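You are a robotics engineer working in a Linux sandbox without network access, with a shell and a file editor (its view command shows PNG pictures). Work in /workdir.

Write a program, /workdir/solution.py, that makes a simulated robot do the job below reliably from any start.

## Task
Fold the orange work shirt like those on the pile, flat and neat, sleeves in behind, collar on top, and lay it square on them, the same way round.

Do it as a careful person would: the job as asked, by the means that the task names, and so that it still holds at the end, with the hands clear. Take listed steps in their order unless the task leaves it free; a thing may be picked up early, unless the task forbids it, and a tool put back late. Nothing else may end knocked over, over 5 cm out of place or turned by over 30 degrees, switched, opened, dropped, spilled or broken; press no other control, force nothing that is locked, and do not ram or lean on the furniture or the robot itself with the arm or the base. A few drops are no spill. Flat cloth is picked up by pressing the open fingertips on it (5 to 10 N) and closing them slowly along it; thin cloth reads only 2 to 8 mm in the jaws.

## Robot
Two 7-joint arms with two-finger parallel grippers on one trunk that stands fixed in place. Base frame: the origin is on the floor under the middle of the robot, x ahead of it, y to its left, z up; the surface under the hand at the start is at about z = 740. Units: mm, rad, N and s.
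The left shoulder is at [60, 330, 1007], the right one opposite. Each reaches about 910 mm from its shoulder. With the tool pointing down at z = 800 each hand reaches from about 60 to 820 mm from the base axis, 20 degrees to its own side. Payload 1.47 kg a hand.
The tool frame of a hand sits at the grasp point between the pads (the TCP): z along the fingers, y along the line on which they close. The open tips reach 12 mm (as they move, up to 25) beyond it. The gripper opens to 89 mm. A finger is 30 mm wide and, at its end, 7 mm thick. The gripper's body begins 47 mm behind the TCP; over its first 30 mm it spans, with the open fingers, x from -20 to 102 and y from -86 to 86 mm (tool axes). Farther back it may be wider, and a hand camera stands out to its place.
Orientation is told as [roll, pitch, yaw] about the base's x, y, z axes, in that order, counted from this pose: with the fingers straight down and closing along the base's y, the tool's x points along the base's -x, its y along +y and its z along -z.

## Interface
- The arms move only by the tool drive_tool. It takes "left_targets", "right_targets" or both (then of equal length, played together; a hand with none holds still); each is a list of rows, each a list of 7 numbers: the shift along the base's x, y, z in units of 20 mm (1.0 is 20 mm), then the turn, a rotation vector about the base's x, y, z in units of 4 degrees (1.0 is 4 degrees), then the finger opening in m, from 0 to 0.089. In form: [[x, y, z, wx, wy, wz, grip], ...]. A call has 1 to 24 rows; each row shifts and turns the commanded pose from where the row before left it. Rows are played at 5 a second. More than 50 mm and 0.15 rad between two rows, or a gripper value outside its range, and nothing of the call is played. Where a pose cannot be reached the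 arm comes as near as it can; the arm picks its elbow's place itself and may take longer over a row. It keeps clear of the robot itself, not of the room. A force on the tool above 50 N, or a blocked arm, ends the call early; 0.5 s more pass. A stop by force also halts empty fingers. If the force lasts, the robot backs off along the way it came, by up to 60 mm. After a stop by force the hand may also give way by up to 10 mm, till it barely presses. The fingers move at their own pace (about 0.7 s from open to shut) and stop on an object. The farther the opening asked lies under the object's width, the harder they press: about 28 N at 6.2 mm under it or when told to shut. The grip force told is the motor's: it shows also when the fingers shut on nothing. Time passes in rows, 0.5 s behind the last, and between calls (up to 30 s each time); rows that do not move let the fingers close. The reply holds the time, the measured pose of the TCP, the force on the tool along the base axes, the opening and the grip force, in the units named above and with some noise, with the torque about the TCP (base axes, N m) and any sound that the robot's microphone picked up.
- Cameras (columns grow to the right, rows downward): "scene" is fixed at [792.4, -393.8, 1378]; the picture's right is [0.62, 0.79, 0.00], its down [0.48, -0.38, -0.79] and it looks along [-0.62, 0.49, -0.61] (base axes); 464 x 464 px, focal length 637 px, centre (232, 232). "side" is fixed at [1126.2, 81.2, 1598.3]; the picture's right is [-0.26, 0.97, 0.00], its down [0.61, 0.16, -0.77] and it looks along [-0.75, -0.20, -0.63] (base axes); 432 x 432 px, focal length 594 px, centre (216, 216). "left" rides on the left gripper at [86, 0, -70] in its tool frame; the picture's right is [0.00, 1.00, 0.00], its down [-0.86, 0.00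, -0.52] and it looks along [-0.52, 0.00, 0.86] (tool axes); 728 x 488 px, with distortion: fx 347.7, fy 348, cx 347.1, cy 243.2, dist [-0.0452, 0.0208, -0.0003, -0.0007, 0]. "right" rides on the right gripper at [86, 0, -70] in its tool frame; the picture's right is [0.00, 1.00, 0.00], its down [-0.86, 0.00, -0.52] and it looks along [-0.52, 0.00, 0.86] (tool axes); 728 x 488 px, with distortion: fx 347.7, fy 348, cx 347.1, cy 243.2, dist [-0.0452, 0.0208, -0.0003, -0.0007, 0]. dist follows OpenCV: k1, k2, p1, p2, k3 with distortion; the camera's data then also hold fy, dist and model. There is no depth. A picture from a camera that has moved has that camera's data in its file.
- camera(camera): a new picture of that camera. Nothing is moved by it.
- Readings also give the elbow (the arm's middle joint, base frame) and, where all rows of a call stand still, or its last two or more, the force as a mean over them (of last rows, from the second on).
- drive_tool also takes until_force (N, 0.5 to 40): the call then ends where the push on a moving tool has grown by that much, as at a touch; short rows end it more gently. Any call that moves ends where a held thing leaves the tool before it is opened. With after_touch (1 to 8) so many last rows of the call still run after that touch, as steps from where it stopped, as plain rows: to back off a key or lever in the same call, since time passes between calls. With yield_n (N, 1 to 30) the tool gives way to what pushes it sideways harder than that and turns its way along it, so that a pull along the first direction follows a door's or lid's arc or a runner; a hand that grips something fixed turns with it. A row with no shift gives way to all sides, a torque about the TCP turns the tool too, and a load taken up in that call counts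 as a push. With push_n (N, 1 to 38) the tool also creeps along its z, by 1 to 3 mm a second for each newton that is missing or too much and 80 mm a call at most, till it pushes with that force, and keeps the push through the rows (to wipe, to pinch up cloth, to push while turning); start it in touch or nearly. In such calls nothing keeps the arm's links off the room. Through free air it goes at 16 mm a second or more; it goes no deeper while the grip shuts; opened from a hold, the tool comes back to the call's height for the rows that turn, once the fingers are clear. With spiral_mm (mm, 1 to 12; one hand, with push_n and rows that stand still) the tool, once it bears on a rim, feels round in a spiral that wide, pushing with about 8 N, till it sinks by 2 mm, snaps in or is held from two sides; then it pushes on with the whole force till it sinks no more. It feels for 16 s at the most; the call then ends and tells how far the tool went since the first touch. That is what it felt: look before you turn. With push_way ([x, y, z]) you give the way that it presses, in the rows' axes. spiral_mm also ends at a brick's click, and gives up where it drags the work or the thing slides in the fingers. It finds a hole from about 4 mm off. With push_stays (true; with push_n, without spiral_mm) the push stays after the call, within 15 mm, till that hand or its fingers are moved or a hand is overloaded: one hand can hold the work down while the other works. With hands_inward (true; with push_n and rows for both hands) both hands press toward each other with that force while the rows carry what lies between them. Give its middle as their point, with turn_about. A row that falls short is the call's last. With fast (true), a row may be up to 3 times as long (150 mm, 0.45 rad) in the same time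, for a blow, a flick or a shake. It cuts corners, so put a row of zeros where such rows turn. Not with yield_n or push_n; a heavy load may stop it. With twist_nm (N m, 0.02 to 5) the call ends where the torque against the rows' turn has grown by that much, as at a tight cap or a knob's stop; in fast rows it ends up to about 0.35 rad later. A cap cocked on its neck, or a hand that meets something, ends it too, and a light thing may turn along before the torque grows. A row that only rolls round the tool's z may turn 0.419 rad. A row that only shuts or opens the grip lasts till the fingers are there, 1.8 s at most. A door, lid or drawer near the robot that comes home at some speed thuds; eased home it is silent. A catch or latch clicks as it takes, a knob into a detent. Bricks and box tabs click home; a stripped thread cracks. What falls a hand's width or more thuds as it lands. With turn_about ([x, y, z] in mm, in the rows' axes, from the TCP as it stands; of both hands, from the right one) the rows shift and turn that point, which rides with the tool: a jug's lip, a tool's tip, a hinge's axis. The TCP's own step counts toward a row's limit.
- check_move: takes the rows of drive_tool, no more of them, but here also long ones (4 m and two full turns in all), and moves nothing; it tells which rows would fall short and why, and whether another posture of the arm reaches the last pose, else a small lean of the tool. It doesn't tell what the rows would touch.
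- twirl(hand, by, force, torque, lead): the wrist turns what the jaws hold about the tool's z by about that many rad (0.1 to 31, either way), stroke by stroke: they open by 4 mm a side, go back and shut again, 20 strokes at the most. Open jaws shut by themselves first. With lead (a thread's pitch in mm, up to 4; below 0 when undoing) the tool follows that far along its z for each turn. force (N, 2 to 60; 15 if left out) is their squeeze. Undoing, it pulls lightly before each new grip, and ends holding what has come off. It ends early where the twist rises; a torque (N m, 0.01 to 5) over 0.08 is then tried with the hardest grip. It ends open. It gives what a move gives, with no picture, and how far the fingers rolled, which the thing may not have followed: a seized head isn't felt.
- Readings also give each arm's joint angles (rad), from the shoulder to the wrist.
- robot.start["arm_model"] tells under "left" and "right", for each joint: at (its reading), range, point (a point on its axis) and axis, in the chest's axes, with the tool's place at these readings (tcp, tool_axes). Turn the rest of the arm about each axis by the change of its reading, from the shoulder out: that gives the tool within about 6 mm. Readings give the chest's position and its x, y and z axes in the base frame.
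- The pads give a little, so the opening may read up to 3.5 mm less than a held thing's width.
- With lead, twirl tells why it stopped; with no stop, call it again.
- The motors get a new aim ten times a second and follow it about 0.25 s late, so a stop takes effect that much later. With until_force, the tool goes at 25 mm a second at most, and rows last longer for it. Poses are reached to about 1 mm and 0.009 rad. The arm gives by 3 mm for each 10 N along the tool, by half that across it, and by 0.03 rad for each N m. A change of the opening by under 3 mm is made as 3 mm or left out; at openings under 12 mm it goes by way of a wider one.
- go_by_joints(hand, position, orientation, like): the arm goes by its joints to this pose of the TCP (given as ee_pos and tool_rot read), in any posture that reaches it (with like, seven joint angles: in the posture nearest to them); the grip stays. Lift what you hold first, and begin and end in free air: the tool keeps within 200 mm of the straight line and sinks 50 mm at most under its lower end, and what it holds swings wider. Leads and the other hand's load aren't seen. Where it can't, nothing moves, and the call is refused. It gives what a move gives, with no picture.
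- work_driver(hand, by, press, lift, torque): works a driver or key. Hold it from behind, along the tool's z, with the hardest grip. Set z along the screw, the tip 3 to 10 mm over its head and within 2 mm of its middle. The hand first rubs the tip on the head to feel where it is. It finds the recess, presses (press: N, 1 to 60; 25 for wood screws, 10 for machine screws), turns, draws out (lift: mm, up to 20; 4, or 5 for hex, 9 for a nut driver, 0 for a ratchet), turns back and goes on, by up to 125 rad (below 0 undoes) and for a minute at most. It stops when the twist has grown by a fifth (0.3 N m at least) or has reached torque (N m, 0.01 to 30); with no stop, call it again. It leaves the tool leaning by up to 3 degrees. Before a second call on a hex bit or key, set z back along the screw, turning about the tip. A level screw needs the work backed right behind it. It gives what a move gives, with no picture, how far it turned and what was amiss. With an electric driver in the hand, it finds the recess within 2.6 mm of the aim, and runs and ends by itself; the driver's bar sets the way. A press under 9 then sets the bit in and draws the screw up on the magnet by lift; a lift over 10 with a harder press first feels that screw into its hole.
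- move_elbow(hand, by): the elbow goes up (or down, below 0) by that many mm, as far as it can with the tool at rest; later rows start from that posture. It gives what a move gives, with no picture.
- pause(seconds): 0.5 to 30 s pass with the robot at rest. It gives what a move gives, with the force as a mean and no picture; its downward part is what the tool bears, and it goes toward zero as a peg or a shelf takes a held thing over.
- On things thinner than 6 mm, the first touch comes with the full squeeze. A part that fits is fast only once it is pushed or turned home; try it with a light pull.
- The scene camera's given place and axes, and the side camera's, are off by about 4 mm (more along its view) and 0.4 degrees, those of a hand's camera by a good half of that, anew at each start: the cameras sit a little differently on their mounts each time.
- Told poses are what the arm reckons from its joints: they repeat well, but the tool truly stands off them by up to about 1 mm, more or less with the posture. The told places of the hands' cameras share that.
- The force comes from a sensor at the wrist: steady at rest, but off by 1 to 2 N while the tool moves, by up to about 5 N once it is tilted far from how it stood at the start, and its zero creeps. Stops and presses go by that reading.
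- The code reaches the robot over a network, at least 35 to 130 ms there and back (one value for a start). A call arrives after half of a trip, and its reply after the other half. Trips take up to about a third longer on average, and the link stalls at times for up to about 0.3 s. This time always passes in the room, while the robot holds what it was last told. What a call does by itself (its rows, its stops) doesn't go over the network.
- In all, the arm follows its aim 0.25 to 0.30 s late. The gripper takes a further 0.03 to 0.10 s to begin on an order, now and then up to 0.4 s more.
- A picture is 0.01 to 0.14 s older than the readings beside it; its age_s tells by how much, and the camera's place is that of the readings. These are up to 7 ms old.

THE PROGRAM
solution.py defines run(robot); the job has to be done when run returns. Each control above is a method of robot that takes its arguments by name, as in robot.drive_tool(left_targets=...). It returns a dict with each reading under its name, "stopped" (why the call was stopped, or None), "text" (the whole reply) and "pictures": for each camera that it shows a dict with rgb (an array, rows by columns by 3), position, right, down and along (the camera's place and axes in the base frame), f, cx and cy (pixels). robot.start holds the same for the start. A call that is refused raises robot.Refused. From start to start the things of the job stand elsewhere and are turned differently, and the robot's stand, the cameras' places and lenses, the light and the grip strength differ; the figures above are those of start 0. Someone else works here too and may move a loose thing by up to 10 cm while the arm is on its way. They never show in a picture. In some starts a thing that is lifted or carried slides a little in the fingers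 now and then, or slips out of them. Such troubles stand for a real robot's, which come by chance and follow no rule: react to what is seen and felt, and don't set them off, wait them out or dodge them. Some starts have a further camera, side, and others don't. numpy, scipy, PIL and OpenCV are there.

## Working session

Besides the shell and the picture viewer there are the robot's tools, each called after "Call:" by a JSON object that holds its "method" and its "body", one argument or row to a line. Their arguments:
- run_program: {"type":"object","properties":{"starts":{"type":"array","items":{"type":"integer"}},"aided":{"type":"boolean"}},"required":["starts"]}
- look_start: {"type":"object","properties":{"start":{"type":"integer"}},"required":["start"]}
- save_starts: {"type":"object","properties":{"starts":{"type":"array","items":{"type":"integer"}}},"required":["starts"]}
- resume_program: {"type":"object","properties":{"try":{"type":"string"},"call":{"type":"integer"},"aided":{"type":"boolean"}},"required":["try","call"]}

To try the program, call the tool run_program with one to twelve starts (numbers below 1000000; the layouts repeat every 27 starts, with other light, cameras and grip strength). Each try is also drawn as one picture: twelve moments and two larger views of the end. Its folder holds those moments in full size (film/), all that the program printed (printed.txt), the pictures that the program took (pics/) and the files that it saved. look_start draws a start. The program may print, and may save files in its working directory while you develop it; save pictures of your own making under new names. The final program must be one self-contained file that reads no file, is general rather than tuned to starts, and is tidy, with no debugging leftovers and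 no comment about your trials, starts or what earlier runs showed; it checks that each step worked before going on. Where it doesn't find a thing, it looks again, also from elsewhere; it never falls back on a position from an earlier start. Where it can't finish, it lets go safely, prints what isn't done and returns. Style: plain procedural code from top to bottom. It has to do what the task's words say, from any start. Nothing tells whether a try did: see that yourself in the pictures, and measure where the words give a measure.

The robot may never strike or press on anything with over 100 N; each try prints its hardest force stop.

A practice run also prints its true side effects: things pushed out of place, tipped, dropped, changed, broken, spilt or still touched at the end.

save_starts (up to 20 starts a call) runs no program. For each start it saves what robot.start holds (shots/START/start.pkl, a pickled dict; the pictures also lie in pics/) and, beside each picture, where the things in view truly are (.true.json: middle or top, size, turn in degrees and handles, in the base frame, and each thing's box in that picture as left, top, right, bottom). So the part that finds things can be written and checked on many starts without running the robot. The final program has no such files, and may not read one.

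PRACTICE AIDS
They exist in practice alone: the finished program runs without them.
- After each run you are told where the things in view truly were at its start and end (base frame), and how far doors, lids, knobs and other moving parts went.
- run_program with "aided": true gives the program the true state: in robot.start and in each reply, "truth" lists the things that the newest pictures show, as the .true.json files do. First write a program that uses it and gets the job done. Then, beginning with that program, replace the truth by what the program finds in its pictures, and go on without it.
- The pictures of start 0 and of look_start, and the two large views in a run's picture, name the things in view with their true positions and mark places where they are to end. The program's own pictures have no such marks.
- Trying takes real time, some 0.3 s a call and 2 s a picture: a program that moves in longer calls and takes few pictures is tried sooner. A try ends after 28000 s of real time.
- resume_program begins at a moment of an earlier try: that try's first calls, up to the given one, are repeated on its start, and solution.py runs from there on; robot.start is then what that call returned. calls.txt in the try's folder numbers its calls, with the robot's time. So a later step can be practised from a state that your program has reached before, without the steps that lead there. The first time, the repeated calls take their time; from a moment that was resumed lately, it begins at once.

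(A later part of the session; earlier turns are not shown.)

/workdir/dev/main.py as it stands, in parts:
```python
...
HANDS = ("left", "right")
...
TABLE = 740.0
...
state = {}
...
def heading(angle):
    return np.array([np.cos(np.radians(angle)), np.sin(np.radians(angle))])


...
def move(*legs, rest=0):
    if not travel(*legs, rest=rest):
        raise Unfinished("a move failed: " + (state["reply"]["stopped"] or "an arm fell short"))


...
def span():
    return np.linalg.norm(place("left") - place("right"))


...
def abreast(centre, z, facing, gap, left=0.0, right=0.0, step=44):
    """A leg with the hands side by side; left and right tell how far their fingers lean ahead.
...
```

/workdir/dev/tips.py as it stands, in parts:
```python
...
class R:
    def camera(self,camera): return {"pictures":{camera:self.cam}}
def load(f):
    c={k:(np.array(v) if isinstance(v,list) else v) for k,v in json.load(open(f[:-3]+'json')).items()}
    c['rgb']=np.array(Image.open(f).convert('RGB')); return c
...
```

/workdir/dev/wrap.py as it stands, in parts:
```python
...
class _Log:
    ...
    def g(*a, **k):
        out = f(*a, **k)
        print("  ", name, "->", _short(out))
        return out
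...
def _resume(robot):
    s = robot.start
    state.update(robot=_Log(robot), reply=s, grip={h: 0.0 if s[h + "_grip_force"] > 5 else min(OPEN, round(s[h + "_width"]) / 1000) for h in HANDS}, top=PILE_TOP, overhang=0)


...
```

```bash
cd /workdir && cat > dev/corr4.py <<'E'
import pickle,numpy as np,glob,subprocess,sys
sys.path.insert(0,'/workdir/dev')
from corr3 import one
from multiprocessing import Pool
G=pickle.load(open('/tmp/corr3.pkl','rb'))
with Pool(4) as p: G+=[g for g in p.map(one,sorted(glob.glob('runs/054_*')+glob.glob('runs/055_*'))) if g[1] is not None]
pickle.dump(G,open('/tmp/corr4.pkl','wb'))
for n,v in sorted(G,key=lambda g:g[1][1]):
    C=[l.split() for l in open('runs/'+n+'/calls.txt')]
    t=np.array([float(c[1]) for c in C]); dt=np.diff(t); k=[c[3] for c in C].index('move_elbow')
    e=next(i for i in range(k,len(C)) if C[i][3]=='camera')
    print("%-17s lay%2d crease %4.0f tips %3.0f %3.0f far %3.0f |"%(n,int(n.split('start')[1])%27,v[1],v[3],v[4],v[5]),' '.join('%.1f'%x for x in dt[k-3:e-1]))
E
python3 dev/corr4.py; sed -n 1,60p runs/055_start27017/log.txt | cut -c1-220
```

```text
052_start5423     lay23 crease  -32 tips 333 335 far  13 | 3.2 3.2 1.6 1.0 1.1 3.2 3.1 2.6 1.1 1.1 2.3 2.6 3.9 1.9
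051_start2008     lay10 crease  -32 tips 342 342 far   0 | 3.2 3.0 1.7 1.0 1.0 3.0 3.1 2.7 1.0 1.1 2.2 2.4 3.3 1.2
053_start789121   lay19 crease  -32 tips 346 352 far   0 | 3.0 2.9 1.6 1.0 1.0 2.9 3.8 2.6 0.9 1.0 2.3 1.8 3.8 1.7
046_start37       lay10 crease  -30 tips 334 336 far   0 | 3.6 2.7 1.5
047_start143      lay 8 crease  -28 tips 330 331 far  82 | 3.1 2.5 1.7 1.0
047_start120      lay12 crease  -28 tips 332 339 far 100 | 3.0 2.7 2.2
052_start5412     lay12 crease  -28 tips 330 335 far 100 | 3.0 3.0 1.5 1.1 1.0 3.8 3.8 2.4 1.1 1.0 2.0 2.0 3.8 1.8
051_start2018     lay20 crease  -28 tips 335 341 far  13 | 3.0 3.7 1.5 1.0 3.1 3.1 2.6 1.0 1.0 2.3 2.6 3.2 1.1
050_start166      lay 4 crease  -28 tips 338 338 far   0 | 3.3 2.9 1.5 1.1 1.1 3.0 4.0 2.8 1.0 1.1 2.4 2.6 3.8 1.2
054_start27010    lay10 crease  -28 tips 336 340 far   0 | 3.8 3.6 1.6 1.1 1.0 3.1 3.0 2.6 1.0 1.0 2.4 2.5 3.2 1.2
047_start174      lay12 crease  -28 tips 332 335 far 100 | 4.0 2.6 2.0
050_start170      lay 8 crease  -27 tips 329 338 far  84 | 3.0 2.9 1.6 1.0 1.0 3.0 3.2 2.4 1.0 1.0 2.4 1.8 3.1 1.0
046_start116      lay 8 crease  -27 tips 338 339 far  86 | 3.8 2.4 1.5
047_start147      lay12 crease  -27 tips 330 331 far 100 | 3.9 2.7 2.0
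047_start146      lay11 crease  -26 tips 336 335 far  48 | 4.0 2.4 1.6 1.0
046_start133      lay25 crease  -26 tips 331 332 far  36 | 3.4 2.5 1.9 1.1
053_start810007   lay 7 crease  -26 tips 330 335 far  21 | 3.2 3.0 1.5 1.0 1.0 3.2 3.2 2.6 1.0 1.0 2.4 1.8 4.0 2.1
047_start160      lay25 crease  -26 tips 337 340 far  34 | 3.2 2.5 1.5 1.0
046_start127      lay19 crease  -26 tips 338 342 far   0 | 3.9 2.2 1.5 1.0
051_start2014     lay16 crease  -26 tips 340 340 far   0 | 3.2 2.9 1.6 1.0 1.1 3.2 3.1 2.7 1.0 1.0 2.4 1.7 3.8 2.0
052_start5401     lay 1 crease  -26 tips 334 338 far   0 | 3.2 2.8 1.5 1.0 1.0 1.1 3.1 3.0 2.6 1.0 1.1 2.3 1.9 3.0 1.0
052_start5403     lay 3 crease  -26 tips 334 334 far   0 | 3.8 2.8 1.6 1.0 1.1 3.7 3.1 2.6 1.0 1.0 2.4 1.6 3.0 1.0
054_start27001    lay 1 crease  -26 tips 338 340 far   0 | 3.1 3.1 1.5 1.0 0.9 3.2 3.1 2.6 1.0 0.9 2.4 1.7 3.0 1.3
054_start27003    lay 3 crease  -26 tips 334 338 far   0 | 3.2 2.8 1.7 1.0 1.1 3.8 3.9 2.7 1.0 1.1 2.4 1.6 3.9 1.2
054_start27008    lay 8 crease  -26 tips 341 344 far  82 | 3.4 3.0 1.6 1.0 1.1 3.2 3.2 2.6 1.1 1.0 2.3 2.6 3.9 1.1
052_start5425     lay25 crease  -24 tips 343 346 far  32 | 3.8 3.6 1.5 1.0 1.0 1.0 3.2 3.0 2.7 1.1 1.0 1.0 3.0 1.9 3.2 1.0
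051_start2024     lay26 crease  -24 tips 329 336 far   8 | 3.8 2.8 1.6 1.9 1.0 1.0 3.2 3.0 2.8 1.0 1.1 2.2 2.6 3.2 1.1
053_start123457   lay13 crease  -24 tips 333 339 far   8 | 3.2 2.9 1.6 1.0 1.1 3.1 3.1 2.6 1.1 1.0 2.3 1.6 3.1 1.1
046_start131      lay23 crease  -24 tips 337 342 far   6 | 4.0 2.6 1.5
047_start154      lay19 crease  -24 tips 342 340 far   0 | 3.1 2.3 2.1 1.1
050_start163      lay 1 crease  -24 tips 342 344 far   0 | 3.2 3.1 1.5 1.1 1.1 3.2 3.1 2.7 1.0 1.1 1.1 2.4 1.9 3.9 1.8
050_start164      lay 2 crease  -24 tips 334 340 far   0 | 3.0 3.0 1.6 1.1 1.0 3.2 3.0 2.8 1.0 1.1 2.2 2.2 3.0 1.3
050_start165      lay 3 crease  -24 tips 342 344 far   0 | 3.9 3.5 1.7 1.0 1.1 3.2 3.9 2.6 1.1 1.0 2.5 1.9 3.8 1.8
050_start167      lay 5 crease  -24 tips 336 340 far   0 | 3.9 3.5 1.6 1.1 1.1 3.8 3.9 2.7 1.0 1.1 3.3 2.4 3.9 1.9
053_start234571   lay22 crease  -24 tips 334 342 far   0 | 3.2 2.9 1.7 1.0 1.0 3.1 3.1 2.6 1.0 1.0 2.3 1.8 3.2 1.0
053_start810005   lay 5 crease  -24 tips 334 342 far   0 | 3.2 3.1 1.6 1.0 3.2 3.0 2.7 1.0 1.6 2.4 2.6 3.2 1.2
054_start27005    lay 5 crease  -24 tips 342 348 far   0 | 3.0 2.7 1.7 1.1 1.0 3.9 3.2 3.4 1.1 1.1 2.4 1.6 3.1 1.2
053_start345689   lay 8 crease  -23 tips 339 340 far  80 | 3.7 3.6 1.5 1.0 1.0 3.0 3.0 2.5 1.0 1.0 2.7 2.4 3.8 1.0
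054_start27012    lay12 crease  -22 tips 337 344 far 100 | 3.7 0.8 1.5 1.0 1.0 3.1 2.9 2.4 1.0 1.0 3.0 1.7 3.8 0.9
051_start2015     lay17 crease  -22 tips 342 346 far  44 | 3.1 3.2 1.6 1.0 1.0 1.0 3.0 3.2 2.8 1.0 1.0 2.2 1.8 3.8 1.8
051_start2011     lay13 crease  -22 tips 341 343 far  11 | 3.1 2.8 1.7 1.2 1.2 3.3 3.1 3.5 1.0 1.1 2.5 1.7 3.1 1.0
047_start158      lay23 crease  -22 tips 337 342 far   8 | 3.1 2.8 1.6
046_start94       lay13 crease  -22 tips 333 344 far   8 | 3.0 2.5 1.4
051_start2019     lay21 crease  -22 tips 330 338 far   0 | 3.1 3.0 1.8 1.1 1.0 1.1 3.2 3.0 2.8 1.0 1.1 2.4 2.5 3.8 2.0
054_start27019    lay19 crease  -22 tips 342 342 far   0 | 3.0 2.9 1.6 1.1 1.0 3.2 3.1 2.7 1.0 1.1 2.3 1.7 4.0 1.9
053_start567899   lay 8 crease  -20 tips 339 344 far  74 | 3.1 2.8 1.6 1.0 1.0 3.2 3.0 2.6 1.0 1.0 2.5 1.9 3.0 1.1
047_start148      lay13 crease  -20 tips 345 347 far  15 | 3.9 2.5 1.9 1.0
050_start169      lay 7 crease  -20 tips 338 341 far  21 | 3.1 2.8 1.5 1.1 1.0 3.7 3.9 2.6 1.0 1.0 2.3 2.4 3.8 1.2
050_start185      lay23 crease  -20 tips 337 343 far   8 | 3.3 3.1 1.6 0.9 1.0 3.0 3.0 2.6 1.0 1.0 2.3 1.8 3.0 1.0
054_start27023    lay23 crease  -20 tips 330 336 far   4 | 3.1 3.0 1.5 1.0 1.0 1.0 3.1 3.0 2.6 1.0 1.1 2.2 1.7 3.2 1.0
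046_start108      lay 0 crease  -20 tips 338 340 far   0 | 3.1 2.6 1.5 1.0
046_start1086     lay 6 crease  -20 tips 338 340 far   0 | 3.3 2.5 1.5
050_start162      lay 0 crease  -20 tips 334 338 far   0 | 3.0 3.0 1.6 1.1 1.0 1.0 3.2 3.1 2.6 1.0 1.1 2.2 1.6 3.2 1.1
050_start168      lay 6 crease  -20 tips 348 352 far   0 | 3.8 3.5 1.7 1.0 1.1 3.3 3.3 3.5 1.1 1.0 1.1 2.2 1.9 3.9 1.8
051_start2020     lay22 crease  -20 tips 342 342 far   0 | 3.1 2.8 1.7 1.0 1.0 1.1 3.4 3.0 2.6 1.1 1.0 2.3 1.8 3.8 1.8
052_start5400     lay 0 crease  -20 tips 338 344 far   0 | 3.2 3.2 1.6 1.1 1.0 1.1 3.9 4.0 2.7 1.0 1.1 2.4 1.9 3.1 1.1
052_start5402     lay 2 crease  -20 tips 336 342 far   0 | 3.0 2.8 1.6 1.0 1.1 1.0 3.4 3.0 2.6 1.0 1.1 2.5 2.0 3.2 1.1
052_start5419     lay19 crease  -20 tips 328 336 far   0 | 3.7 3.8 1.6 1.0 1.0 3.0 3.0 2.6 1.0 1.1 1.0 2.3 1.8 3.7 1.8
053_start810009   lay 9 crease  -20 tips 336 340 far   0 | 3.1 2.8 1.6 1.0 1.0 3.8 3.8 3.4 0.9 1.6 2.1 1.6 3.8 1.8
054_start27021    lay21 crease  -20 tips 338 340 far   0 | 3.7 3.8 1.5 1.0 1.0 3.7 3.8 2.7 1.0 0.9 2.4 1.8 3.3 1.1
054_start27025    lay25 crease  -20 tips 335 340 far  34 | 3.2 2.9 1.6 1.0 1.0 3.8 3.7 3.4 1.0 1.0 2.4 1.6 3.8 1.7
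055_start891233   lay17 crease  -18 tips 334 337 far  46 | 3.1 2.8 1.6 0.9 1.0 3.1 3.0 2.5 1.0 0.9 2.3 1.6 3.3 1.0
046_start125      lay17 crease  -18 tips 336 345 far  42 | 3.1 2.6 1.8 1.0
052_start5411     lay11 crease  -18 tips 340 344 far  44 | 3.2 3.1 1.6 1.2 1.0 3.2 3.9 2.6 1.0 1.0 2.4 1.9 3.8 1.8
052_start5404     lay 4 crease  -18 tips 340 342 far   2 | 3.9 3.1 1.6 1.0 1.1 3.8 3.0 2.7 1.0 1.0 2.3 1.8 3.0 1.1
050_start171      lay 9 crease  -18 tips 332 334 far   0 | 3.0 3.1 1.5 1.0 1.0 3.1 3.0 2.6 1.0 1.0 2.4 1.8 3.1 1.0
051_start2013     lay15 crease  -18 tips 342 344 far   0 | 3.9 3.9 1.7 1.1 1.2 1.1 3.9 3.9 2.9 1.0 1.2 2.4 2.7 3.2 2.0
053_start678917   lay 2 crease  -18 tips 344 346 far   0 | 3.3 2.7 1.6 1.1 1.0 3.2 3.8 2.6 1.1 1.0 2.3 1.6 3.2 1.2
053_start912349   lay19 crease  -18 tips 336 342 far   0 | 3.1 3.8 1.6 1.1 1.0 3.8 3.9 2.6 1.1 1.0 2.4 2.7 3.1 1.2
054_start27014    lay14 crease  -18 tips 334 338 far   0 | 3.0 3.0 1.6 0.9 1.0 3.0 3.2 2.6 1.0 1.0 2.2 1.8 3.1 1.8
046_start1081     lay 1 crease  -16 tips 336 338 far   0 | 3.8 2.4 1.7 1.1
052_start5406     lay 6 crease  -16 tips 338 346 far   0 | 3.0 2.6 1.6 1.0 1.0 1.0 1.0 3.0 3.0 2.6 1.0 1.0 2.2 1.8 3.3 1.3
050_start201      lay12 crease  -16 tips 341 346 far 100 | 3.9 0.9 1.5 1.0 1.0 1.0 3.8 3.2 2.4 1.1 1.1 2.3 2.4 3.7 1.8
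052_start5408     lay 8 crease  -15 tips 338 342 far  82 | 3.8 3.8 1.6 1.1 1.1 3.2 3.2 2.4 1.2 1.0 1.0 3.1 2.0 3.8 2.0
047_start135      lay 0 crease  -14 tips 338 338 far   0 | 3.1 2.5 1.8 1.0
051_start2012     lay14 crease  -14 tips 338 340 far   0 | 3.1 3.1 1.6 1.1 1.0 3.0 3.1 2.6 1.0 1.0 2.4 1.9 3.1 1.1
051_start2016     lay18 crease  -14 tips 346 352 far   0 | 3.3 2.9 1.6 1.0 1.1 3.2 3.1 2.6 1.1 1.0 3.0 1.6 3.8 1.9
051_start2022     lay24 crease  -14 tips 338 342 far   0 | 3.2 2.9 1.6 1.0 1.1 3.8 3.9 2.7 1.0 1.1 1.6 2.2 1.9 3.1 1.0
053_start891233   lay17 crease  -12 tips 334 337 far  46 | 3.0 2.9 1.5 1.0 0.9 3.8 3.7 2.5 1.0 1.0 2.3 1.7 3.8 1.7
046_start110      lay 2 crease  -12 tips 344 348 far   0 | 3.1 2.5 1.5 1.1
053_start456791   lay 5 crease  -12 tips 352 350 far   0 | 3.2 2.6 1.6 1.0 1.1 3.8 3.9 2.6 1.0 1.6 2.4 1.8 3.8 1.8
055_start27017    lay17 crease   -6 tips 342 346 far  42 | 3.2 2.8 1.5 1.7 1.0 3.5 3.1 2.7 0.9 1.0 2.3 1.9 3.7 1.7
054_start27017    lay17 crease   12 tips 352 347 far  42 | 3.8 2.7 1.6 1.7 1.0 0.9 3.2 3.1 2.5 1.0 1.0 2.6 1.8 3.1 0.9
#1 g0 t=4.1/4 l[450, 250, 1300] F[-0.1, 0.2, 0.1] w88.8 J0.3,-0.5,0.0,1.7,-0.1,1.4,0.3 r[366, -139, 1087] F[0.0, -0.3, 0.1] w88.8 J1.0,-0.4,-0.4,2.1,-0.2,1.5,-2.4 
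#2 g0 t=7.9/6 l[450, 250, 1300] F[-0.1, -0.1, 0.1] w88.8 J0.3,-0.5,0.0,1.7,-0.1,1.4,0.3 r[450, -250, 1300] F[0.2, -0.2, -0.1] w88.8 J0.3,-0.5,0.0,1.7,-0.1,1.4,0.3 
#3 d3 t=9.0/8 l[467, 200, 1221] F[-0.1, 0.1, 0.4] w88.8 J0.3,-0.5,0.1,2.0,-0.2,1.2,0.4 r[466, -260, 1221] F[-0.2, -0.5, -0.3] w88.8 J0.3,-0.6,-0.0,2.0,-0.1,1.1,0.3 
   view 1 745.0
#6 d5 t=10.8/12 r[431, -471, 1221] F[0.3, 0.0, -0.2] w88.8 J0.2,-0.7,-0.4,2.0,-0.2,1.2,-0.2 
   view 2 791.0
   find_pile -> [[469, -487], 15.6, 352.7, 'mask']
#8 d5 t=12.5/14 l[467, 200, 1222] F[-0.2, -0.1, 0.3] w88.8 J0.3,-0.5,0.1,2.0,-0.2,1.2,0.4 r[467, -260, 1221] F[0.2, -0.4, 0.2] w88.8 J0.3,-0.6,-0.0,2.0,-0.2,1.1,0.3 
   view 3 745.0
   find_shoulders -> [{'left': [610, 210], 'right': [686, -114]}, 13.1]
#11 d10 t=16.1/20 l[610, 210, 865] F[-0.2, 0.2, 0.0] w88.8 J0.2,0.4,0.0,1.8,-0.0,0.9,0.5 r[686, -114, 867] F[-0.1, 0.1, -0.2] w88.8 J0.3,0.8,0.0,1.2,-0.0,1.2,0.1 
   view 4 750.0
   mismatch -> 0.0
#14 d4 t=18.5/32 l[609, 210, 783] F[0.0, 0.1, -0.3] w45.2 J0.2,0.5,0.0,1.9,-0.0,0.7,0.5 r[686, -114, 781] F[0.0, 0.0, -0.1] w44.8 J0.3,0.9,0.0,1.3,-0.0,1.0,0.1 
#15 d8 t=21.9/62 l[611, 210, 770] F[-1.0, 1.3, 7.4] w14.8 J0.2,0.6,0.0,1.8,-0.0,0.7,0.5 r[688, -114, 767] F[-0.5, 0.4, 7.0] w15.2 J0.3,0.9,0.0,1.3,-0.0,0.9,0.1 
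#16 d2 t=27.6/149 l[611, 210, 770] F[0.1, 0.1, 6.9] w6.0 J0.2,0.6,0.0,1.9,-0.0,0.7,0.5 r[688, -113, 766] F[-0.4, 0.7, 7.2] w4.8 J0.3,0.9,0.0,1.3,-0.0,0.9,0.1 
#17 d3 t=29.6/173 l[590, 211, 843] F[-0.4, 0.2, 0.0] w5.2 J0.2,0.4,0.0,1.9,-0.0,0.8,0.5 r[666, -114, 841] F[0.1, 0.2, -0.4] w4.4 J0.3,0.7,0.0,1.4,-0.0,1.0,0.1 
#18 d12 t=32.8/210 l[621, 144, 1236] F[-0.2, 0.1, -0.1] w5.2 J0.2,0.1,0.1,1.3,-0.1,1.3,-0.3 r[413, -115, 1239] F[0.3, 0.1, -0.6] w4.4 J0.4,-0.1,0.1,1.4,0.0,1.8,1.2 
#19 d11 t=35.6/237 l[703, -85, 1377] F[-1.2, -0.1, -0.9] w5.2 J0.4,0.5,0.3,0.9,-0.3,0.5,-0.9 r[344, -86, 1395] F[0.9, -0.3, -0.9] w4.4 J0.4,-0.1,0.2,1.0,0.1,1.9,2.3 
#20 m0 t=37.1/248 l[704, -83, 1379] F[-0.6, 0.3, -0.5] w5.2 J0.1,0.7,1.1,0.8,-1.0,0.7,-0.7 r[344, -86, 1395] F[0.7, -0.1, -0.9] w4.4 J0.4,-0.1,0.2,1.0,0.1,1.9,2.3 
#21 d2 t=38.8/263 l[709, -84, 1378] F[-1.3, 0.0, 0.0] w5.2 J0.1,0.7,1.1,0.8,-1.0,0.6,-0.7 r[338, -85, 1395] F[1.4, -0.2, -0.8] w4.4 J0.4,-0.2,0.2,1.0,0.1,1.9,2.3 
#22 d2 t=39.8/275 l[713, -84, 1378] F[-2.2, 0.0, -0.6] w5.2 J0.1,0.7,1.1,0.8,-1.0,0.6,-0.7 r[334, -86, 1395] F[2.3, -0.1, -0.8] w4.4 J0.4,-0.2,0.2,1.0,0.1,1.9,2.3 
#23 d12 t=43.3/310 l[734, 219, 1194] F[-1.0, 0.2, -0.1] w3.2 J-0.4,0.7,1.2,1.0,-0.7,1.4,-1.2 r[356, 215, 1169] F[1.1, -0.2, -0.4] w4.4 J0.6,0.0,0.4,1.8,0.6,0.7,2.2 
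#24 d12 t=46.4/335 l[744, 262, 975] F[-0.5, 0.2, -0.4] w3.2 J-0.4,1.0,1.1,0.9,-0.7,1.5,-1.3 r[359, 264, 960] F[0.7, 0.0, -0.2] w4.0 J1.0,0.4,0.1,1.8,0.4,0.6,2.4 
#25 d10 t=49.1/362 l[743, 166, 875] F[-0.4, 0.4, -0.3] w3.2 J-0.6,1.4,1.3,1.0,-0.4,1.2,-1.5 r[354, 174, 882] F[0.5, -0.1, 0.0] w4.0 J1.2,0.9,-0.1,0.9,-0.2,1.7,2.8 
#26 d2 t=50.0/371 l[754, 164, 874] F[-2.8, 0.1, -0.4] w3.2 J-0.5,1.4,1.3,0.9,-0.4,1.2,-1.5 r[342, 175, 882] F[2.4, -0.1, -0.2] w4.4 J1.2,0.9,-0.1,1.0,-0.2,1.7,2.9 
#27 d2 t=51.0/381 l[761, 164, 874] F[-5.0, 0.6, -0.1] w3.2 J-0.5,1.5,1.3,0.9,-0.4,1.2,-1.5 r[336, 175, 882] F[4.6, -0.4, -0.3] w4.8 J1.3,0.9,-0.1,1.0,-0.2,1.7,2.9 
#28 d8 t=53.3/400 l[740, 85, 784] F[-0.5, -0.1, 0.2] w3.2 J-0.4,1.4,1.2,1.0,-0.5,1.0,-1.3 r[351, 101, 783] F[0.3, -0.2, -0.2] w4.0 J1.2,1.0,-0.1,1.1,-0.1,1.7,2.8 
#29 d4 t=55.2/412 l[740, 85, 894] F[0.1, 0.4, 0.4] w32.0 J-0.4,1.3,1.2,1.0,-0.5,1.1,-1.2 r[352, 101, 894] F[0.0, -0.1, 0.2] w32.0 J1.2,0.9,-0.2,1.0,-0.1,1.9,2.8 
#30 d12 t=58.9/414 l[569, 267, 1175] F[-0.2, 0.0, 0.1] w88.8 J-1.9,0.5,2.3,1.9,-0.5,1.0,0.2 r[513, 16, 1173] F[0.2, 0.0, -0.2] w88.8 J1.0,0.1,-0.1,1.5,-0.5,1.3,1.1 
#31 d2 t=60.6/416 l[541, 293, 1221] F[0.0, 0.2, 0.2] w88.8 J-2.1,0.5,2.4,1.8,-0.5,1.2,0.4 r[542, 1, 1221] F[0.2, -0.1, -0.1] w88.8 J0.9,0.1,-0.1,1.4,-0.4,1.3,0.8 
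   view 5 752.0
   measure_half -> [{'left': [714, 289], 'right': [675, 33]}, 345.5, None]
#34 d12 t=64.6/422 r[417, -486, 1222] F[0.0, -0.1, -0.1] w88.8 J0.6,-0.9,-0.6,2.0,-0.5,1.3,0.1 
   view 6 791.0
   find_pile -> [[469, -487], 15.6, 352.5, 'mask']
#36 d12 t=67.9/425 r[435, -699, 929] F[0.1, 0.2, -0.3] w88.8 J1.5,-0.6,-2.1,1.7,-0.4,1.3,0.8 
   view 7 791.0
   mismatch -> 248.0
#38 d2 t=69.7/429 r[435, -700, 860] F[0.2, 0.2, 0.0] w88.8 J1.5,-0.6,-2.1,1.8,-0.5,1.1,0.9 
#39 d4 t=74.3/433 r[435, -698, 758] F[0.0, 0.1, 0.2] w88.8 J1.6,-0.8,-2.3,1.8,-0.7,1.0,0.9 
#40 d4 t=75.7/435 r[427, -595, 760] F[-0.1, -1.8, 0.2] w88.8 J1.5,-0.6,-2.2,2.2,-0.6,0.8,1.1 
#41 d3 t=76.8/438 r[429, -524, 758] F[-0.1, -2.4, 1.4] w88.8 J1.6,-0.5,-2.1,2.3,-0.6,0.7,1.3 
#42 d3 t=78.0/441 r[431, -451, 759] F[-0.5, -1.6, 0.7] w88.8 J1.6,-0.5,-2.1,2.5,-0.5,0.6,1.5 
#43 d3 t=79.2/444 r[432, -377, 759] F[-0.6, -1.1, 0.6] w88.8 J1.7,-0.4,-2.0,2.6,-0.5,0.5,1.8 
#44 d5 t=81.5/446 r[433, -402, 929] F[0.1, -0.1, -0.1] w88.8 J0.9,-0.5,-1.1,2.4,-0.3,1.1,1.7 
#45 d12 t=85.2/449 r[471, -247, 1180] F[0.0, -0.1, -0.2] w88.8 J1.2,-0.6,-0.6,2.0,-0.6,1.3,0.9 
#46 d2 t=86.2/450 r[478, -223, 1221] F[0.3, 0.0, -0.1] w88.8 J1.3,-0.6,-0.6,1.9,-0.7,1.3,0.7 
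   view 8 791.0
   find_pile -> [[505, -228], -0.8, 353.1, 'mask']
#48 d6 t=88.1/453 l[542, 295, 1221] F[-0.2, -0.2, 0.5] w88.8 J-2.1,0.5,2.5,1.8,-0.5,1.2,0.4 r[543, -1, 1222] F[0.1, -0.3, 0.3] w88.8 J1.3,0.1,-0.6,1.4,-0.3,1.3,0.7 
   view 9 752.0
   measure_half -> [{'left': [715, 289], 'right': [676, 33]}, 345.3, None]
#51 d12 t=92.1/459 l[690, 291, 917] F[-0.1, 0.2, 0.1] w88.8 J-0.7,0.8,1.1,1.4,-0.7,1.2,-1.1 r[656, 29, 917] F[0.0, 0.1, 0.0] w88.8 J0.8,0.9,-0.6,0.9,0.5,1.3,1.8 
#52 d2 t=93.2/460 l[714, 289, 865] F[-0.1, 0.0, -0.2] w88.8 J-0.5,1.0,1.0,1.2,-0.8,1.3,-1.3 r[676, 31, 865] F[0.1, 0.3, 0.0] w88.8 J0.7,1.1,-0.6,0.8,0.6,1.4,2.1 
   view 10 750.0
   mismatch -> 0.0
#55 d4 t=95.6/469 l[715, 289, 784] F[0.1, 0.3, 0.0] w68.0 J-0.5,1.1,0.9,1.3,-0.9,1.2,-1.2 r[676, 30, 782] F[0.0, 0.1, -0.1] w68.0 J0.8,1.2,-0.6,0.9,0.6,1.2,2.0 
#56 d12 t=101.0/520 l[716, 289, 770] F[1.0, 0.2, 6.6] w10.8 J-0.5,1.1,0.9,1.3,-0.9,1.1,-1.2 r[677, 31, 769] F[-1.3, 0.1, 7.2] w11.2 J0.8,1.2,-0.6,0.9,0.6,1.2,2.0 
#57 d2 t=106.7/589 l[716, 289, 770] F[-0.5, 0.6, 7.2] w7.2 J-0.5,1.1,0.9,1.3,-0.9,1.1,-1.2 r[678, 31, 769] F[-0.4, 0.2, 7.0] w8.0 J0.8,1.2,-0.6,0.9,0.6,1.2,2.0 
```

```bash
cd /workdir && python3 - <<'E'
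import pickle,os,re
G=pickle.load(open('/tmp/corr4.pkl','rb'))
for n,v in sorted(G,key=lambda g:g[1][1]):
    f='runs/'+n+'/log.txt'
    if not os.path.exists(f): continue
    Ls=[l for l in open(f) if l[0]=='#']
    k=next(i for i,l in enumerate(Ls) if re.match(r'#\d+ m0',l))
    e=next(i for i in range(k,len(Ls)) if 'w32.0' in Ls[i] or 'w31.' in Ls[i] or 'w32.' in Ls[i])
    W=[re.findall(r' w([\d.]+)',l) for l in Ls[k-4:e]]
    print("%-16s lay%2d crease %4.0f"%(n,int(n.split('start')[1])%27,v[1]),'L',' '.join(w[0] for w in W),'| R',' '.join(w[1] for w in W))
E
cat dev/t_collar.py | head -60
```

```text
046_start37      lay10 crease  -30 L 6.5 6.5 6.5 6.5 6.5 6.5 6.0 6.0 | R 7.6 6.8 6.8 6.8 6.8 6.8 6.8 6.8
047_start143     lay 8 crease  -28 L 8.4 8.4 8.1 8.1 8.1 8.1 7.6 7.6 7.6 | R 7.3 6.7 6.7 6.7 6.7 6.7 6.4 6.4 6.7
047_start120     lay12 crease  -28 L 6.8 6.5 6.5 6.5 6.5 6.1 6.1 6.1 | R 7.1 7.1 6.8 6.8 6.8 6.8 6.8 7.1
050_start166     lay 4 crease  -28 L 4.1 4.1 4.1 4.1 4.1 4.1 4.1 3.7 3.7 3.7 3.7 3.7 3.7 | R 5.4 3.7 3.7 3.1 3.1 3.1 3.1 3.1 3.1 3.1 3.1 3.1 3.1
047_start174     lay12 crease  -28 L 7.2 7.2 7.2 6.8 6.8 6.8 6.8 6.8 | R 6.8 6.8 6.4 6.4 6.4 6.0 6.0 6.4
050_start170     lay 8 crease  -27 L 5.2 4.8 4.8 4.8 4.8 4.8 4.8 4.8 3.2 3.2 3.2 3.6 3.2 | R 3.2 3.2 3.2 2.8 2.8 2.8 2.8 2.8 2.8 2.8 2.8 2.8 2.8
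046_start116     lay 8 crease  -27 L 6.5 6.5 6.5 6.5 6.5 6.1 6.1 6.1 | R 6.8 6.8 6.5 6.1 6.1 6.1 6.1 6.1
047_start147     lay12 crease  -27 L 5.2 5.2 4.7 4.7 4.7 4.7 4.7 4.4 | R 6.5 6.5 6.5 6.0 6.0 6.0 6.0 6.0
047_start146     lay11 crease  -26 L 6.8 5.2 4.7 4.7 4.7 4.7 4.7 4.7 4.7 | R 7.5 7.3 6.8 6.8 6.8 6.8 6.8 6.8 7.3
046_start133     lay25 crease  -26 L 6.7 6.3 6.3 6.3 6.3 6.3 5.9 5.9 5.9 | R 7.8 7.0 6.7 6.7 6.7 6.7 6.7 6.7 7.0
047_start160     lay25 crease  -26 L 7.3 6.7 6.7 6.7 6.7 6.7 6.7 6.4 6.4 | R 7.3 6.7 6.7 6.7 6.7 6.7 6.4 6.4 6.7
046_start127     lay19 crease  -26 L 6.8 6.5 6.5 6.5 6.5 6.5 6.1 6.1 6.1 | R 7.1 7.1 6.8 6.8 6.8 6.8 6.5 6.5 6.8
046_start131     lay23 crease  -24 L 6.5 6.5 6.0 6.0 6.0 5.2 5.2 5.2 | R 6.8 6.5 6.5 6.5 6.5 6.0 6.0 6.5
047_start154     lay19 crease  -24 L 4.3 4.3 4.3 4.3 4.3 4.3 4.3 4.3 4.3 | R 6.8 6.8 6.5 6.5 6.5 6.5 6.5 6.5 6.5
050_start163     lay 1 crease  -24 L 3.6 3.6 3.6 3.6 3.6 3.6 3.6 3.6 3.6 3.2 3.6 3.6 3.6 3.2 | R 6.9 3.6 3.6 3.2 3.2 3.6 3.6 3.2 3.2 3.2 3.6 3.6 3.6 3.2
050_start164     lay 2 crease  -24 L 8.3 4.1 4.1 4.1 4.1 4.1 4.1 4.1 4.1 4.1 4.1 4.1 4.1 | R 6.5 3.2 3.2 3.2 3.2 3.2 3.2 3.2 3.2 3.2 3.2 3.2 3.2
050_start165     lay 3 crease  -24 L 3.6 3.6 3.6 3.6 3.6 3.6 3.6 3.6 3.3 3.3 3.3 3.6 3.3 | R 3.9 3.9 3.6 3.6 3.6 3.6 3.6 3.6 3.6 3.6 3.6 3.6 3.6
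050_start167     lay 5 crease  -24 L 6.0 5.2 4.8 4.8 4.8 4.8 4.8 4.8 4.3 4.3 4.3 4.3 4.3 | R 4.8 4.3 4.3 4.3 4.3 4.3 4.3 4.1 4.1 4.1 4.3 4.3 4.1
047_start158     lay23 crease  -22 L 7.6 7.6 7.2 7.2 7.2 6.8 6.8 6.8 | R 6.8 6.8 6.5 6.1 6.1 5.8 5.8 5.8
046_start94      lay13 crease  -22 L 7.5 6.8 6.8 6.8 6.8 6.8 6.5 6.8 | R 6.8 6.8 6.8 6.5 6.5 6.5 6.5 6.5
047_start148     lay13 crease  -20 L 7.3 7.3 7.3 7.3 7.3 7.3 6.7 6.7 6.7 | R 6.7 6.7 6.4 6.4 6.4 6.4 6.4 6.4 6.4
050_start169     lay 7 crease  -20 L 6.0 5.2 5.2 5.2 5.2 5.2 5.2 5.2 4.8 3.6 3.6 3.6 3.6 | R 6.0 3.6 3.6 3.2 3.2 3.6 3.6 3.2 3.2 3.2 3.6 3.6 3.2
050_start185     lay23 crease  -20 L 3.6 3.3 3.3 3.3 3.3 3.3 3.3 3.3 3.3 3.3 3.3 3.3 3.3 | R 3.6 3.6 3.6 3.6 3.6 3.6 3.6 3.6 3.6 3.6 3.6 3.6 3.6
046_start108     lay 0 crease  -20 L 8.4 8.0 8.0 7.6 7.6 7.6 7.2 7.2 6.8 | R 7.2 6.8 6.8 6.8 6.8 6.8 6.8 6.8 6.8
046_start1086    lay 6 crease  -20 L 6.9 6.9 6.9 6.3 6.3 6.3 6.3 6.3 | R 7.2 6.9 6.9 6.9 6.9 6.3 6.3 6.9
050_start162     lay 0 crease  -20 L 3.5 3.5 3.5 3.5 3.5 3.5 3.5 3.5 3.5 3.2 3.2 3.2 3.2 3.2 | R 4.8 4.5 4.5 4.5 4.5 4.5 4.5 4.5 2.8 2.8 2.8 2.8 2.8 2.8
050_start168     lay 6 crease  -20 L 3.6 3.6 3.6 3.6 3.6 3.6 3.6 3.6 3.6 3.6 3.6 3.6 3.6 3.6 | R 4.0 4.0 4.0 3.6 3.6 3.6 3.6 3.6 3.6 3.6 3.6 3.6 3.6 3.6
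055_start891233  lay17 crease  -18 L 4.0 4.0 3.6 3.6 3.6 3.6 3.6 3.2 3.2 3.2 3.2 3.2 3.2 | R 6.4 3.6 3.6 3.6 3.6 3.6 3.6 3.6 3.6 3.6 3.6 3.6 3.6
046_start125     lay17 crease  -18 L 8.0 7.6 7.6 7.2 7.2 7.2 7.2 7.2 7.2 | R 7.2 6.8 6.8 6.8 6.8 6.8 6.8 6.8 6.8
050_start171     lay 9 crease  -18 L 8.1 3.9 3.9 3.9 3.9 3.9 3.9 3.9 3.9 3.9 3.9 3.9 3.9 | R 3.9 3.9 3.9 3.9 3.9 3.9 3.9 3.9 3.9 3.9 3.9 3.9 3.6
046_start1081    lay 1 crease  -16 L 7.5 7.1 6.8 6.8 6.8 6.8 6.8 6.5 6.8 | R 6.8 6.8 6.8 6.5 6.5 6.5 6.5 6.5 6.5
050_start201     lay12 crease  -16 L 4.1 3.7 3.7 3.7 3.7 3.7 3.7 3.7 3.7 3.7 3.7 3.7 4.1 3.7 | R 4.4 4.4 4.4 4.4 4.4 4.4 4.4 4.4 4.4 4.4 3.1 3.1 3.1 3.1
047_start135     lay 0 crease  -14 L 6.1 5.7 5.2 5.2 5.2 5.2 5.2 5.2 5.2 | R 7.1 7.1 6.7 6.7 6.7 6.7 6.7 6.7 6.7
046_start110     lay 2 crease  -12 L 7.1 6.8 6.8 6.5 6.5 6.5 6.5 6.5 6.5 | R 6.8 6.8 6.8 6.5 6.5 6.5 6.5 6.5 6.5
055_start27017   lay17 crease   -6 L 6.0 5.2 5.2 5.2 5.2 5.2 5.2 3.2 3.2 3.2 3.2 3.2 3.2 | R 4.8 4.4 4.4 4.4 4.4 4.4 4.4 4.4 4.0 4.0 4.4 4.8 4.0


def snap(tag):
    for h in HANDS:
        cv2.imwrite("s_%s_%s.png" % (tag, h), state["robot"].camera(camera=h)["pictures"][h]["rgb"][..., ::-1])


def run(robot):
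    _resume(robot)
    crease, length = np.array([540.0, 350.0]), 354
    gap, turning = span() - 5, TABLE + length - 86
    def leg(y, z, left, right, step, more=0):
        return abreast(crease + [0, y], z, -90, gap + more, left, right, step)
    move(*(leg(*l) for l in (
        (-340, 1272, 0, -20, 40), (-140, 1230, 0, -45, 40), (-5, turning + 30, 0, -55, 40), (0, turning, 0, -55, 15),
        (-72, turning - 70, 0, -35, 30), (160 - length, 860, 20, 15, 30))))
    snap("0")
    move(leg(160 - length, 860, 20, 15, 30, 25), rest=1); snap("1")
    move(leg(160 - length, 860, 55, 55, 30, 25), rest=1); snap("2")
    move(leg(160 - length, 860, 55, 55, 30, 45), rest=1); snap("3")
    move(leg(118 - length, 810, 55, 55, 25, 45)); snap("4")
    move(leg(95 - length, 775, 55, 55, 25, 45), leg(93 - length, 764, 40, 40, 25, 0)); snap("5")
    let_go()
    measure_half(find_half())
```

```bash
cd /workdir && cat > dev/t_hem.py <<'E'


def snap(tag, cams=HANDS):
    for h in cams:
        state["robot"].camera(camera=h)


def run(robot):
    _resume(robot)
    farther, length = 0.42, 353
    crease, facing = np.array([533 + 54 * farther, 326]), -90 - 6 * farther

    def laying(left_of_crease, z, gap, left, right, step):
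        return abreast(crease - left_of_crease * heading(facing), z, facing, gap, left, right, step)
    gap, turning = span() - 5, TABLE + length - 94
    move(laying(-340, 1272, gap, 0, -20, 40), laying(-140, 1230, gap, 0, -45, 40), laying(-5, turning + 30, gap, 0, -55, 40),
         laying(0, turning, gap, 0, -55, 15), laying(-72, turning - 60, gap, 10, -25, 30),
         laying(180 - length, 860, gap, 55, 55, 30), rest=1)
    snap("a", HANDS + ("side", "scene"))
E
cat dev/main.py dev/wrap.py dev/t_hem.py > solution.py
```

```text
(no output)
```

Call:
{"method": "resume_program", "body": {
  "try": "054_start27017",
  "call": 23
}}

```text
start 27017: the program ran to its end; ended at 50 s after 7 calls; force stops 0; side effects: wear tee is still touched; picture: runs/056_start27017/film.png
truly, at the start (base frame, mm): orange work shirt middle [488.0, 48.0, 759.0], its own corners (two of the hem, then the upper outer ends) [[419.0, 288.0, 742.0], [396.0, -158.0, 745.0], [567.0, -135.0, 741.0], [516.0, 246.0, 741.0]], the middle of its top edge [594.0, 22.0, 742.0], 37% lying open
truly, at the end (base frame, mm): orange work shirt middle [559.0, 183.0, 768.0], its own corners (two of the hem, then the upper outer ends) [[793.0, 9.0, 742.0], [338.0, -7.0, 747.0], [312.0, 229.0, 741.0], [746.0, 147.0, 751.0]], the middle of its top edge [538.0, 100.0, 859.0], 50% lying open
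#1 d12 t=43.9/203 l[736, 220, 1193] F[-0.4, 0.1, -0.5] w4.8 J-0.5,0.7,1.2,1.0,-0.7,1.3,-1.2 r[354, 214, 1169] F[0.8, 0.0, -0.3] w4.0 J0.6,-0.0,0.4,1.8,0.6,0.7,2.2 
#2 d12 t=47.0/226 l[747, 262, 977] F[-0.6, 0.1, -0.2] w4.4 J-0.4,1.0,1.1,0.9,-0.7,1.5,-1.3 r[356, 264, 960] F[0.7, -0.2, -0.3] w4.0 J1.0,0.4,0.1,1.8,0.4,0.5,2.4 
#3 d10 t=49.5/244 l[746, 165, 875] F[-0.3, 0.1, 0.2] w4.4 J-0.5,1.4,1.3,1.0,-0.3,1.2,-1.5 r[349, 174, 882] F[0.6, 0.0, -0.5] w4.0 J1.2,0.9,-0.1,1.0,-0.2,1.7,2.9
```

```bash
cd /workdir && ls runs/056_start27017/pics runs/056_start27017/film && python3 - <<'E'
import cv2,numpy as np,glob
F=sorted(glob.glob('runs/056_start27017/pics/*.png'))
F=[f for f in F if '/000' not in f]
ims=[cv2.resize(cv2.imread(f),None,fx=488/cv2.imread(f).shape[0],fy=488/cv2.imread(f).shape[0]) for f in F]
w=[i for i in ims if i.shape[1]>600]; s=[i for i in ims if i.shape[1]<600]
top=np.hstack(w); bot=np.hstack(s); bot=np.pad(bot,((0,0),(0,top.shape[1]-bot.shape[1]),(0,0)))
cv2.imwrite('/tmp/a.png',np.vstack([top,bot]))
E
```

```text
runs/056_start27017/film:
00_0s.png
01_8s.png
02_16s.png
03_16s.png
04_22s.png
05_28s.png
06_35s.png
07_41s.png
08_47s.png
09_47s.png
10_50s.png
11_50s.png

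runs/056_start27017/pics:
035_left.json
035_left.png
036_right.json
036_right.png
037_side.json
037_side.png
038_scene.json
038_scene.png
```

View /tmp/a.png

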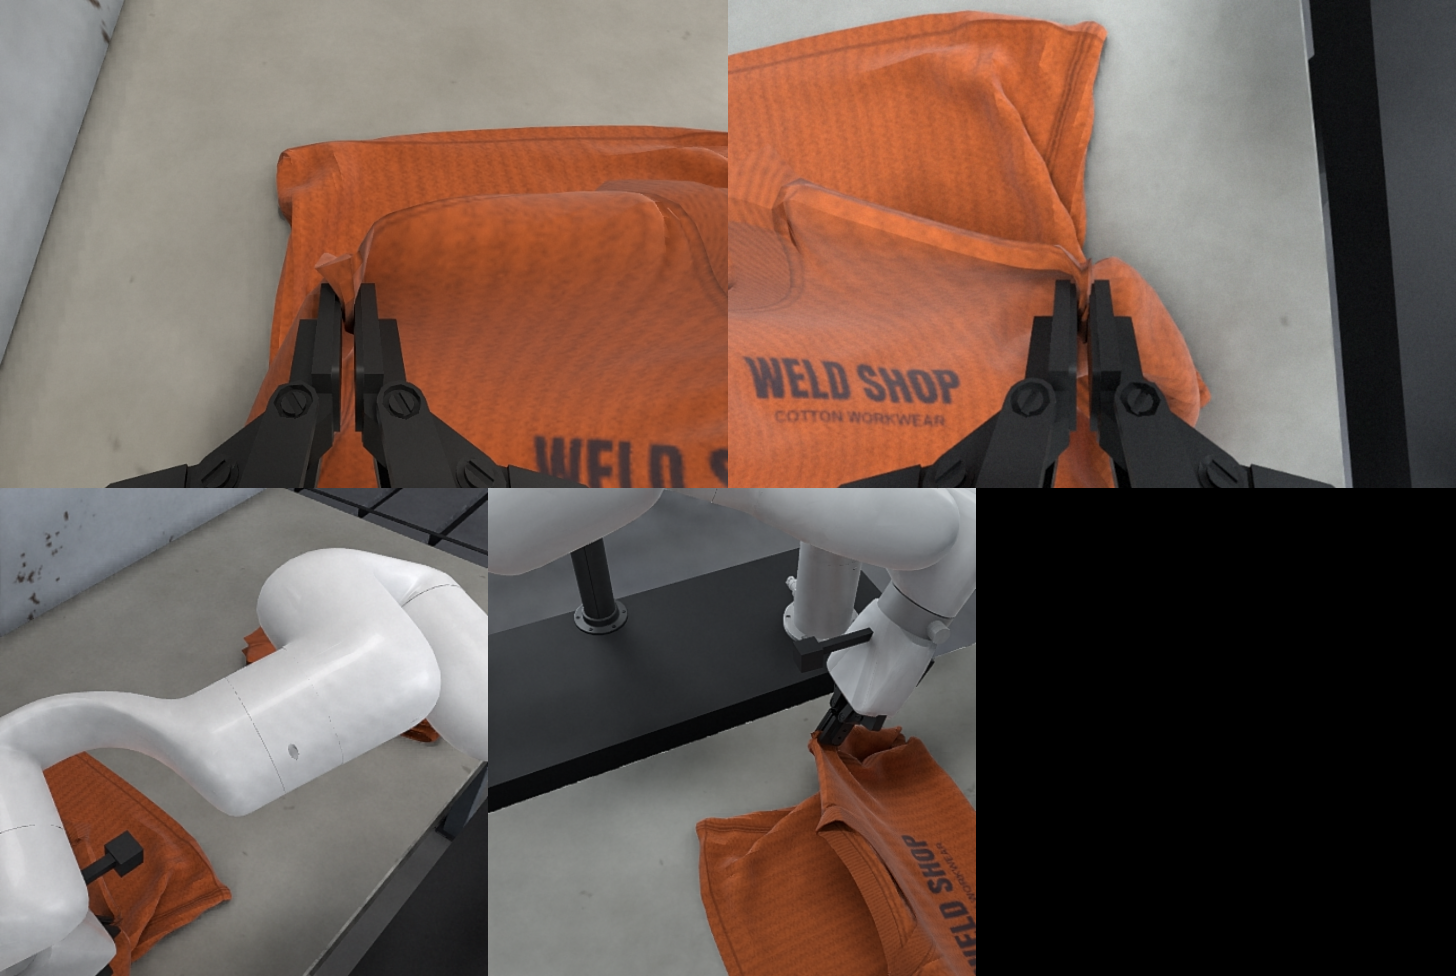

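View /workdir/runs/056_start27017/film.png

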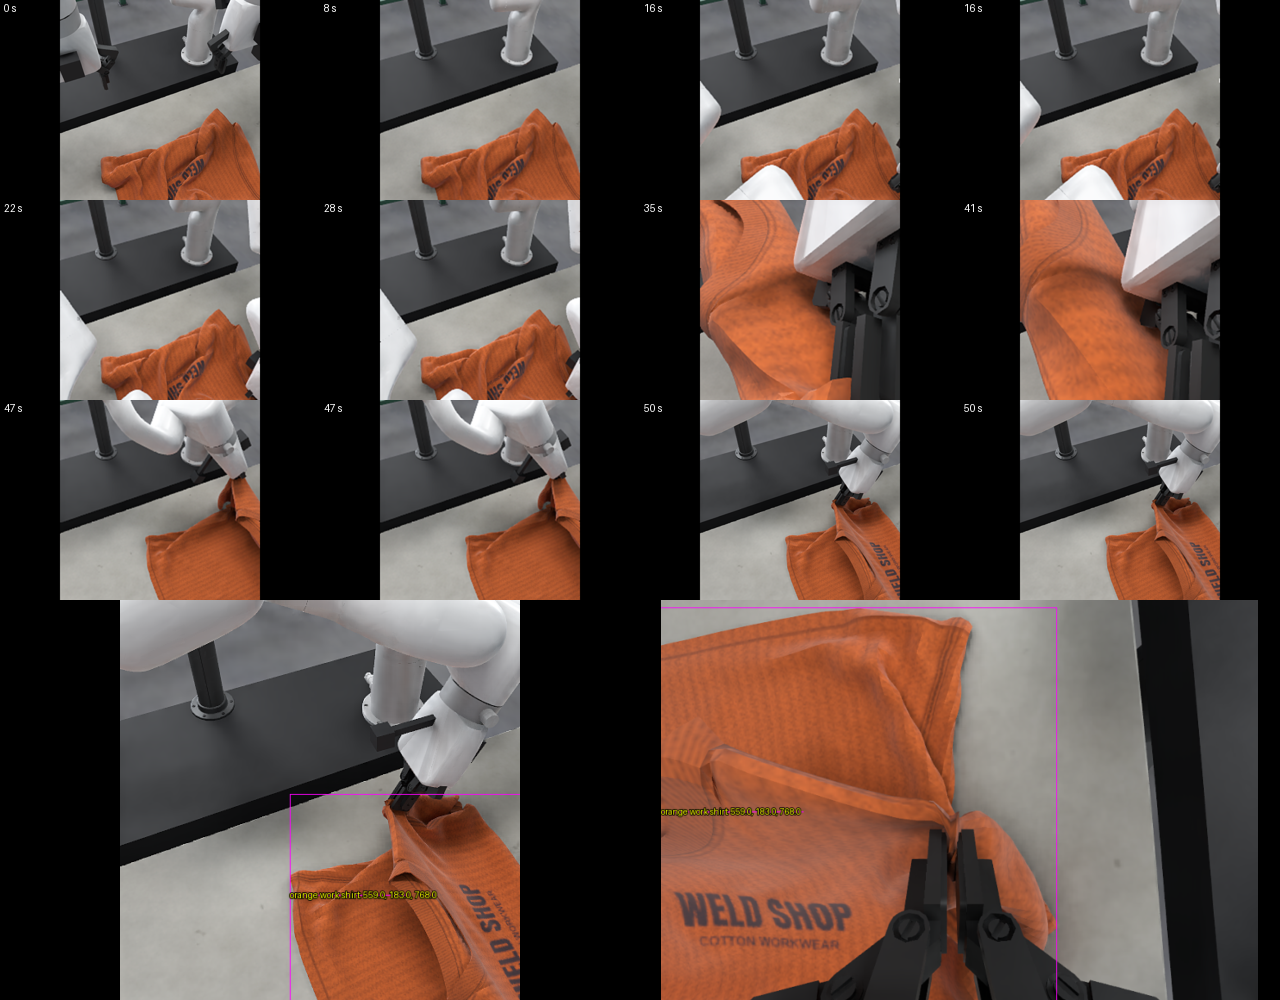

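```bash
cd /workdir && python3 - <<'E'
import json,numpy as np
for h in ('035_left','036_right'):
    c=json.load(open('runs/056_start27017/pics/%s.json'%h)); print(h,{k:np.round(c[k],2).tolist() for k in ('position','along','down')})
E
for r in 053_start123457 053_start789121 054_start27012; do echo $r; grep -n "" runs/$r/calls.txt | sed -n 19,28p | cut -d: -f2 | tr '\n' ';'; echo; done
python3 - <<'E'
import pickle
for n,v in pickle.load(open('/tmp/corr4.pkl','rb')):
    if n in ('053_start123457','053_start789121','054_start27012'): print(n,v.round())
E
sed -i 's/farther, length = 0.42, 353/farther, length = 0.0, 356/' dev/t_hem.py; cat dev/main.py dev/wrap.py dev/t_hem.py > solution.py
```

```text
035_left {'position': [746.1, 172.7, 986.6], 'along': [-0.02, -0.4, -0.91], 'down': [0.05, 0.91, -0.4]}
036_right {'position': [330.6, 133.5, 983.9], 'along': [0.14, 0.04, -0.99], 'down': [0.11, 0.99, 0.05]}
053_start123457
19 34.3 s drive_tool;20 35.9 s move_elbow;21 36.9 s drive_tool;22 38.0 s drive_tool;23 41.1 s drive_tool;24 44.2 s drive_tool;25 46.8 s drive_tool;26 47.9 s drive_tool;27 48.9 s drive_tool;28 51.2 s drive_tool;
053_start789121
19 35.4 s drive_tool;20 37.0 s move_elbow;21 38.0 s drive_tool;22 39.0 s drive_tool;23 41.9 s drive_tool;24 45.7 s drive_tool;25 48.3 s drive_tool;26 49.2 s drive_tool;27 50.2 s drive_tool;28 52.5 s drive_tool;
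054_start27012
19 38.5 s drive_tool;20 39.3 s drive_tool;21 40.8 s move_elbow;22 41.8 s drive_tool;23 42.8 s drive_tool;24 45.9 s drive_tool;25 48.8 s drive_tool;26 51.2 s drive_tool;27 52.2 s drive_tool;28 53.2 s drive_tool;
053_start123457 [-21. -24. -21. 333. 339.   8.  12. 338. 361.]
053_start789121 [-32. -32. -22. 346. 352.   0.  25. 336. 380.]
054_start27012 [-25. -22. -14. 337. 344. 100.   2. 341. 361.]
```

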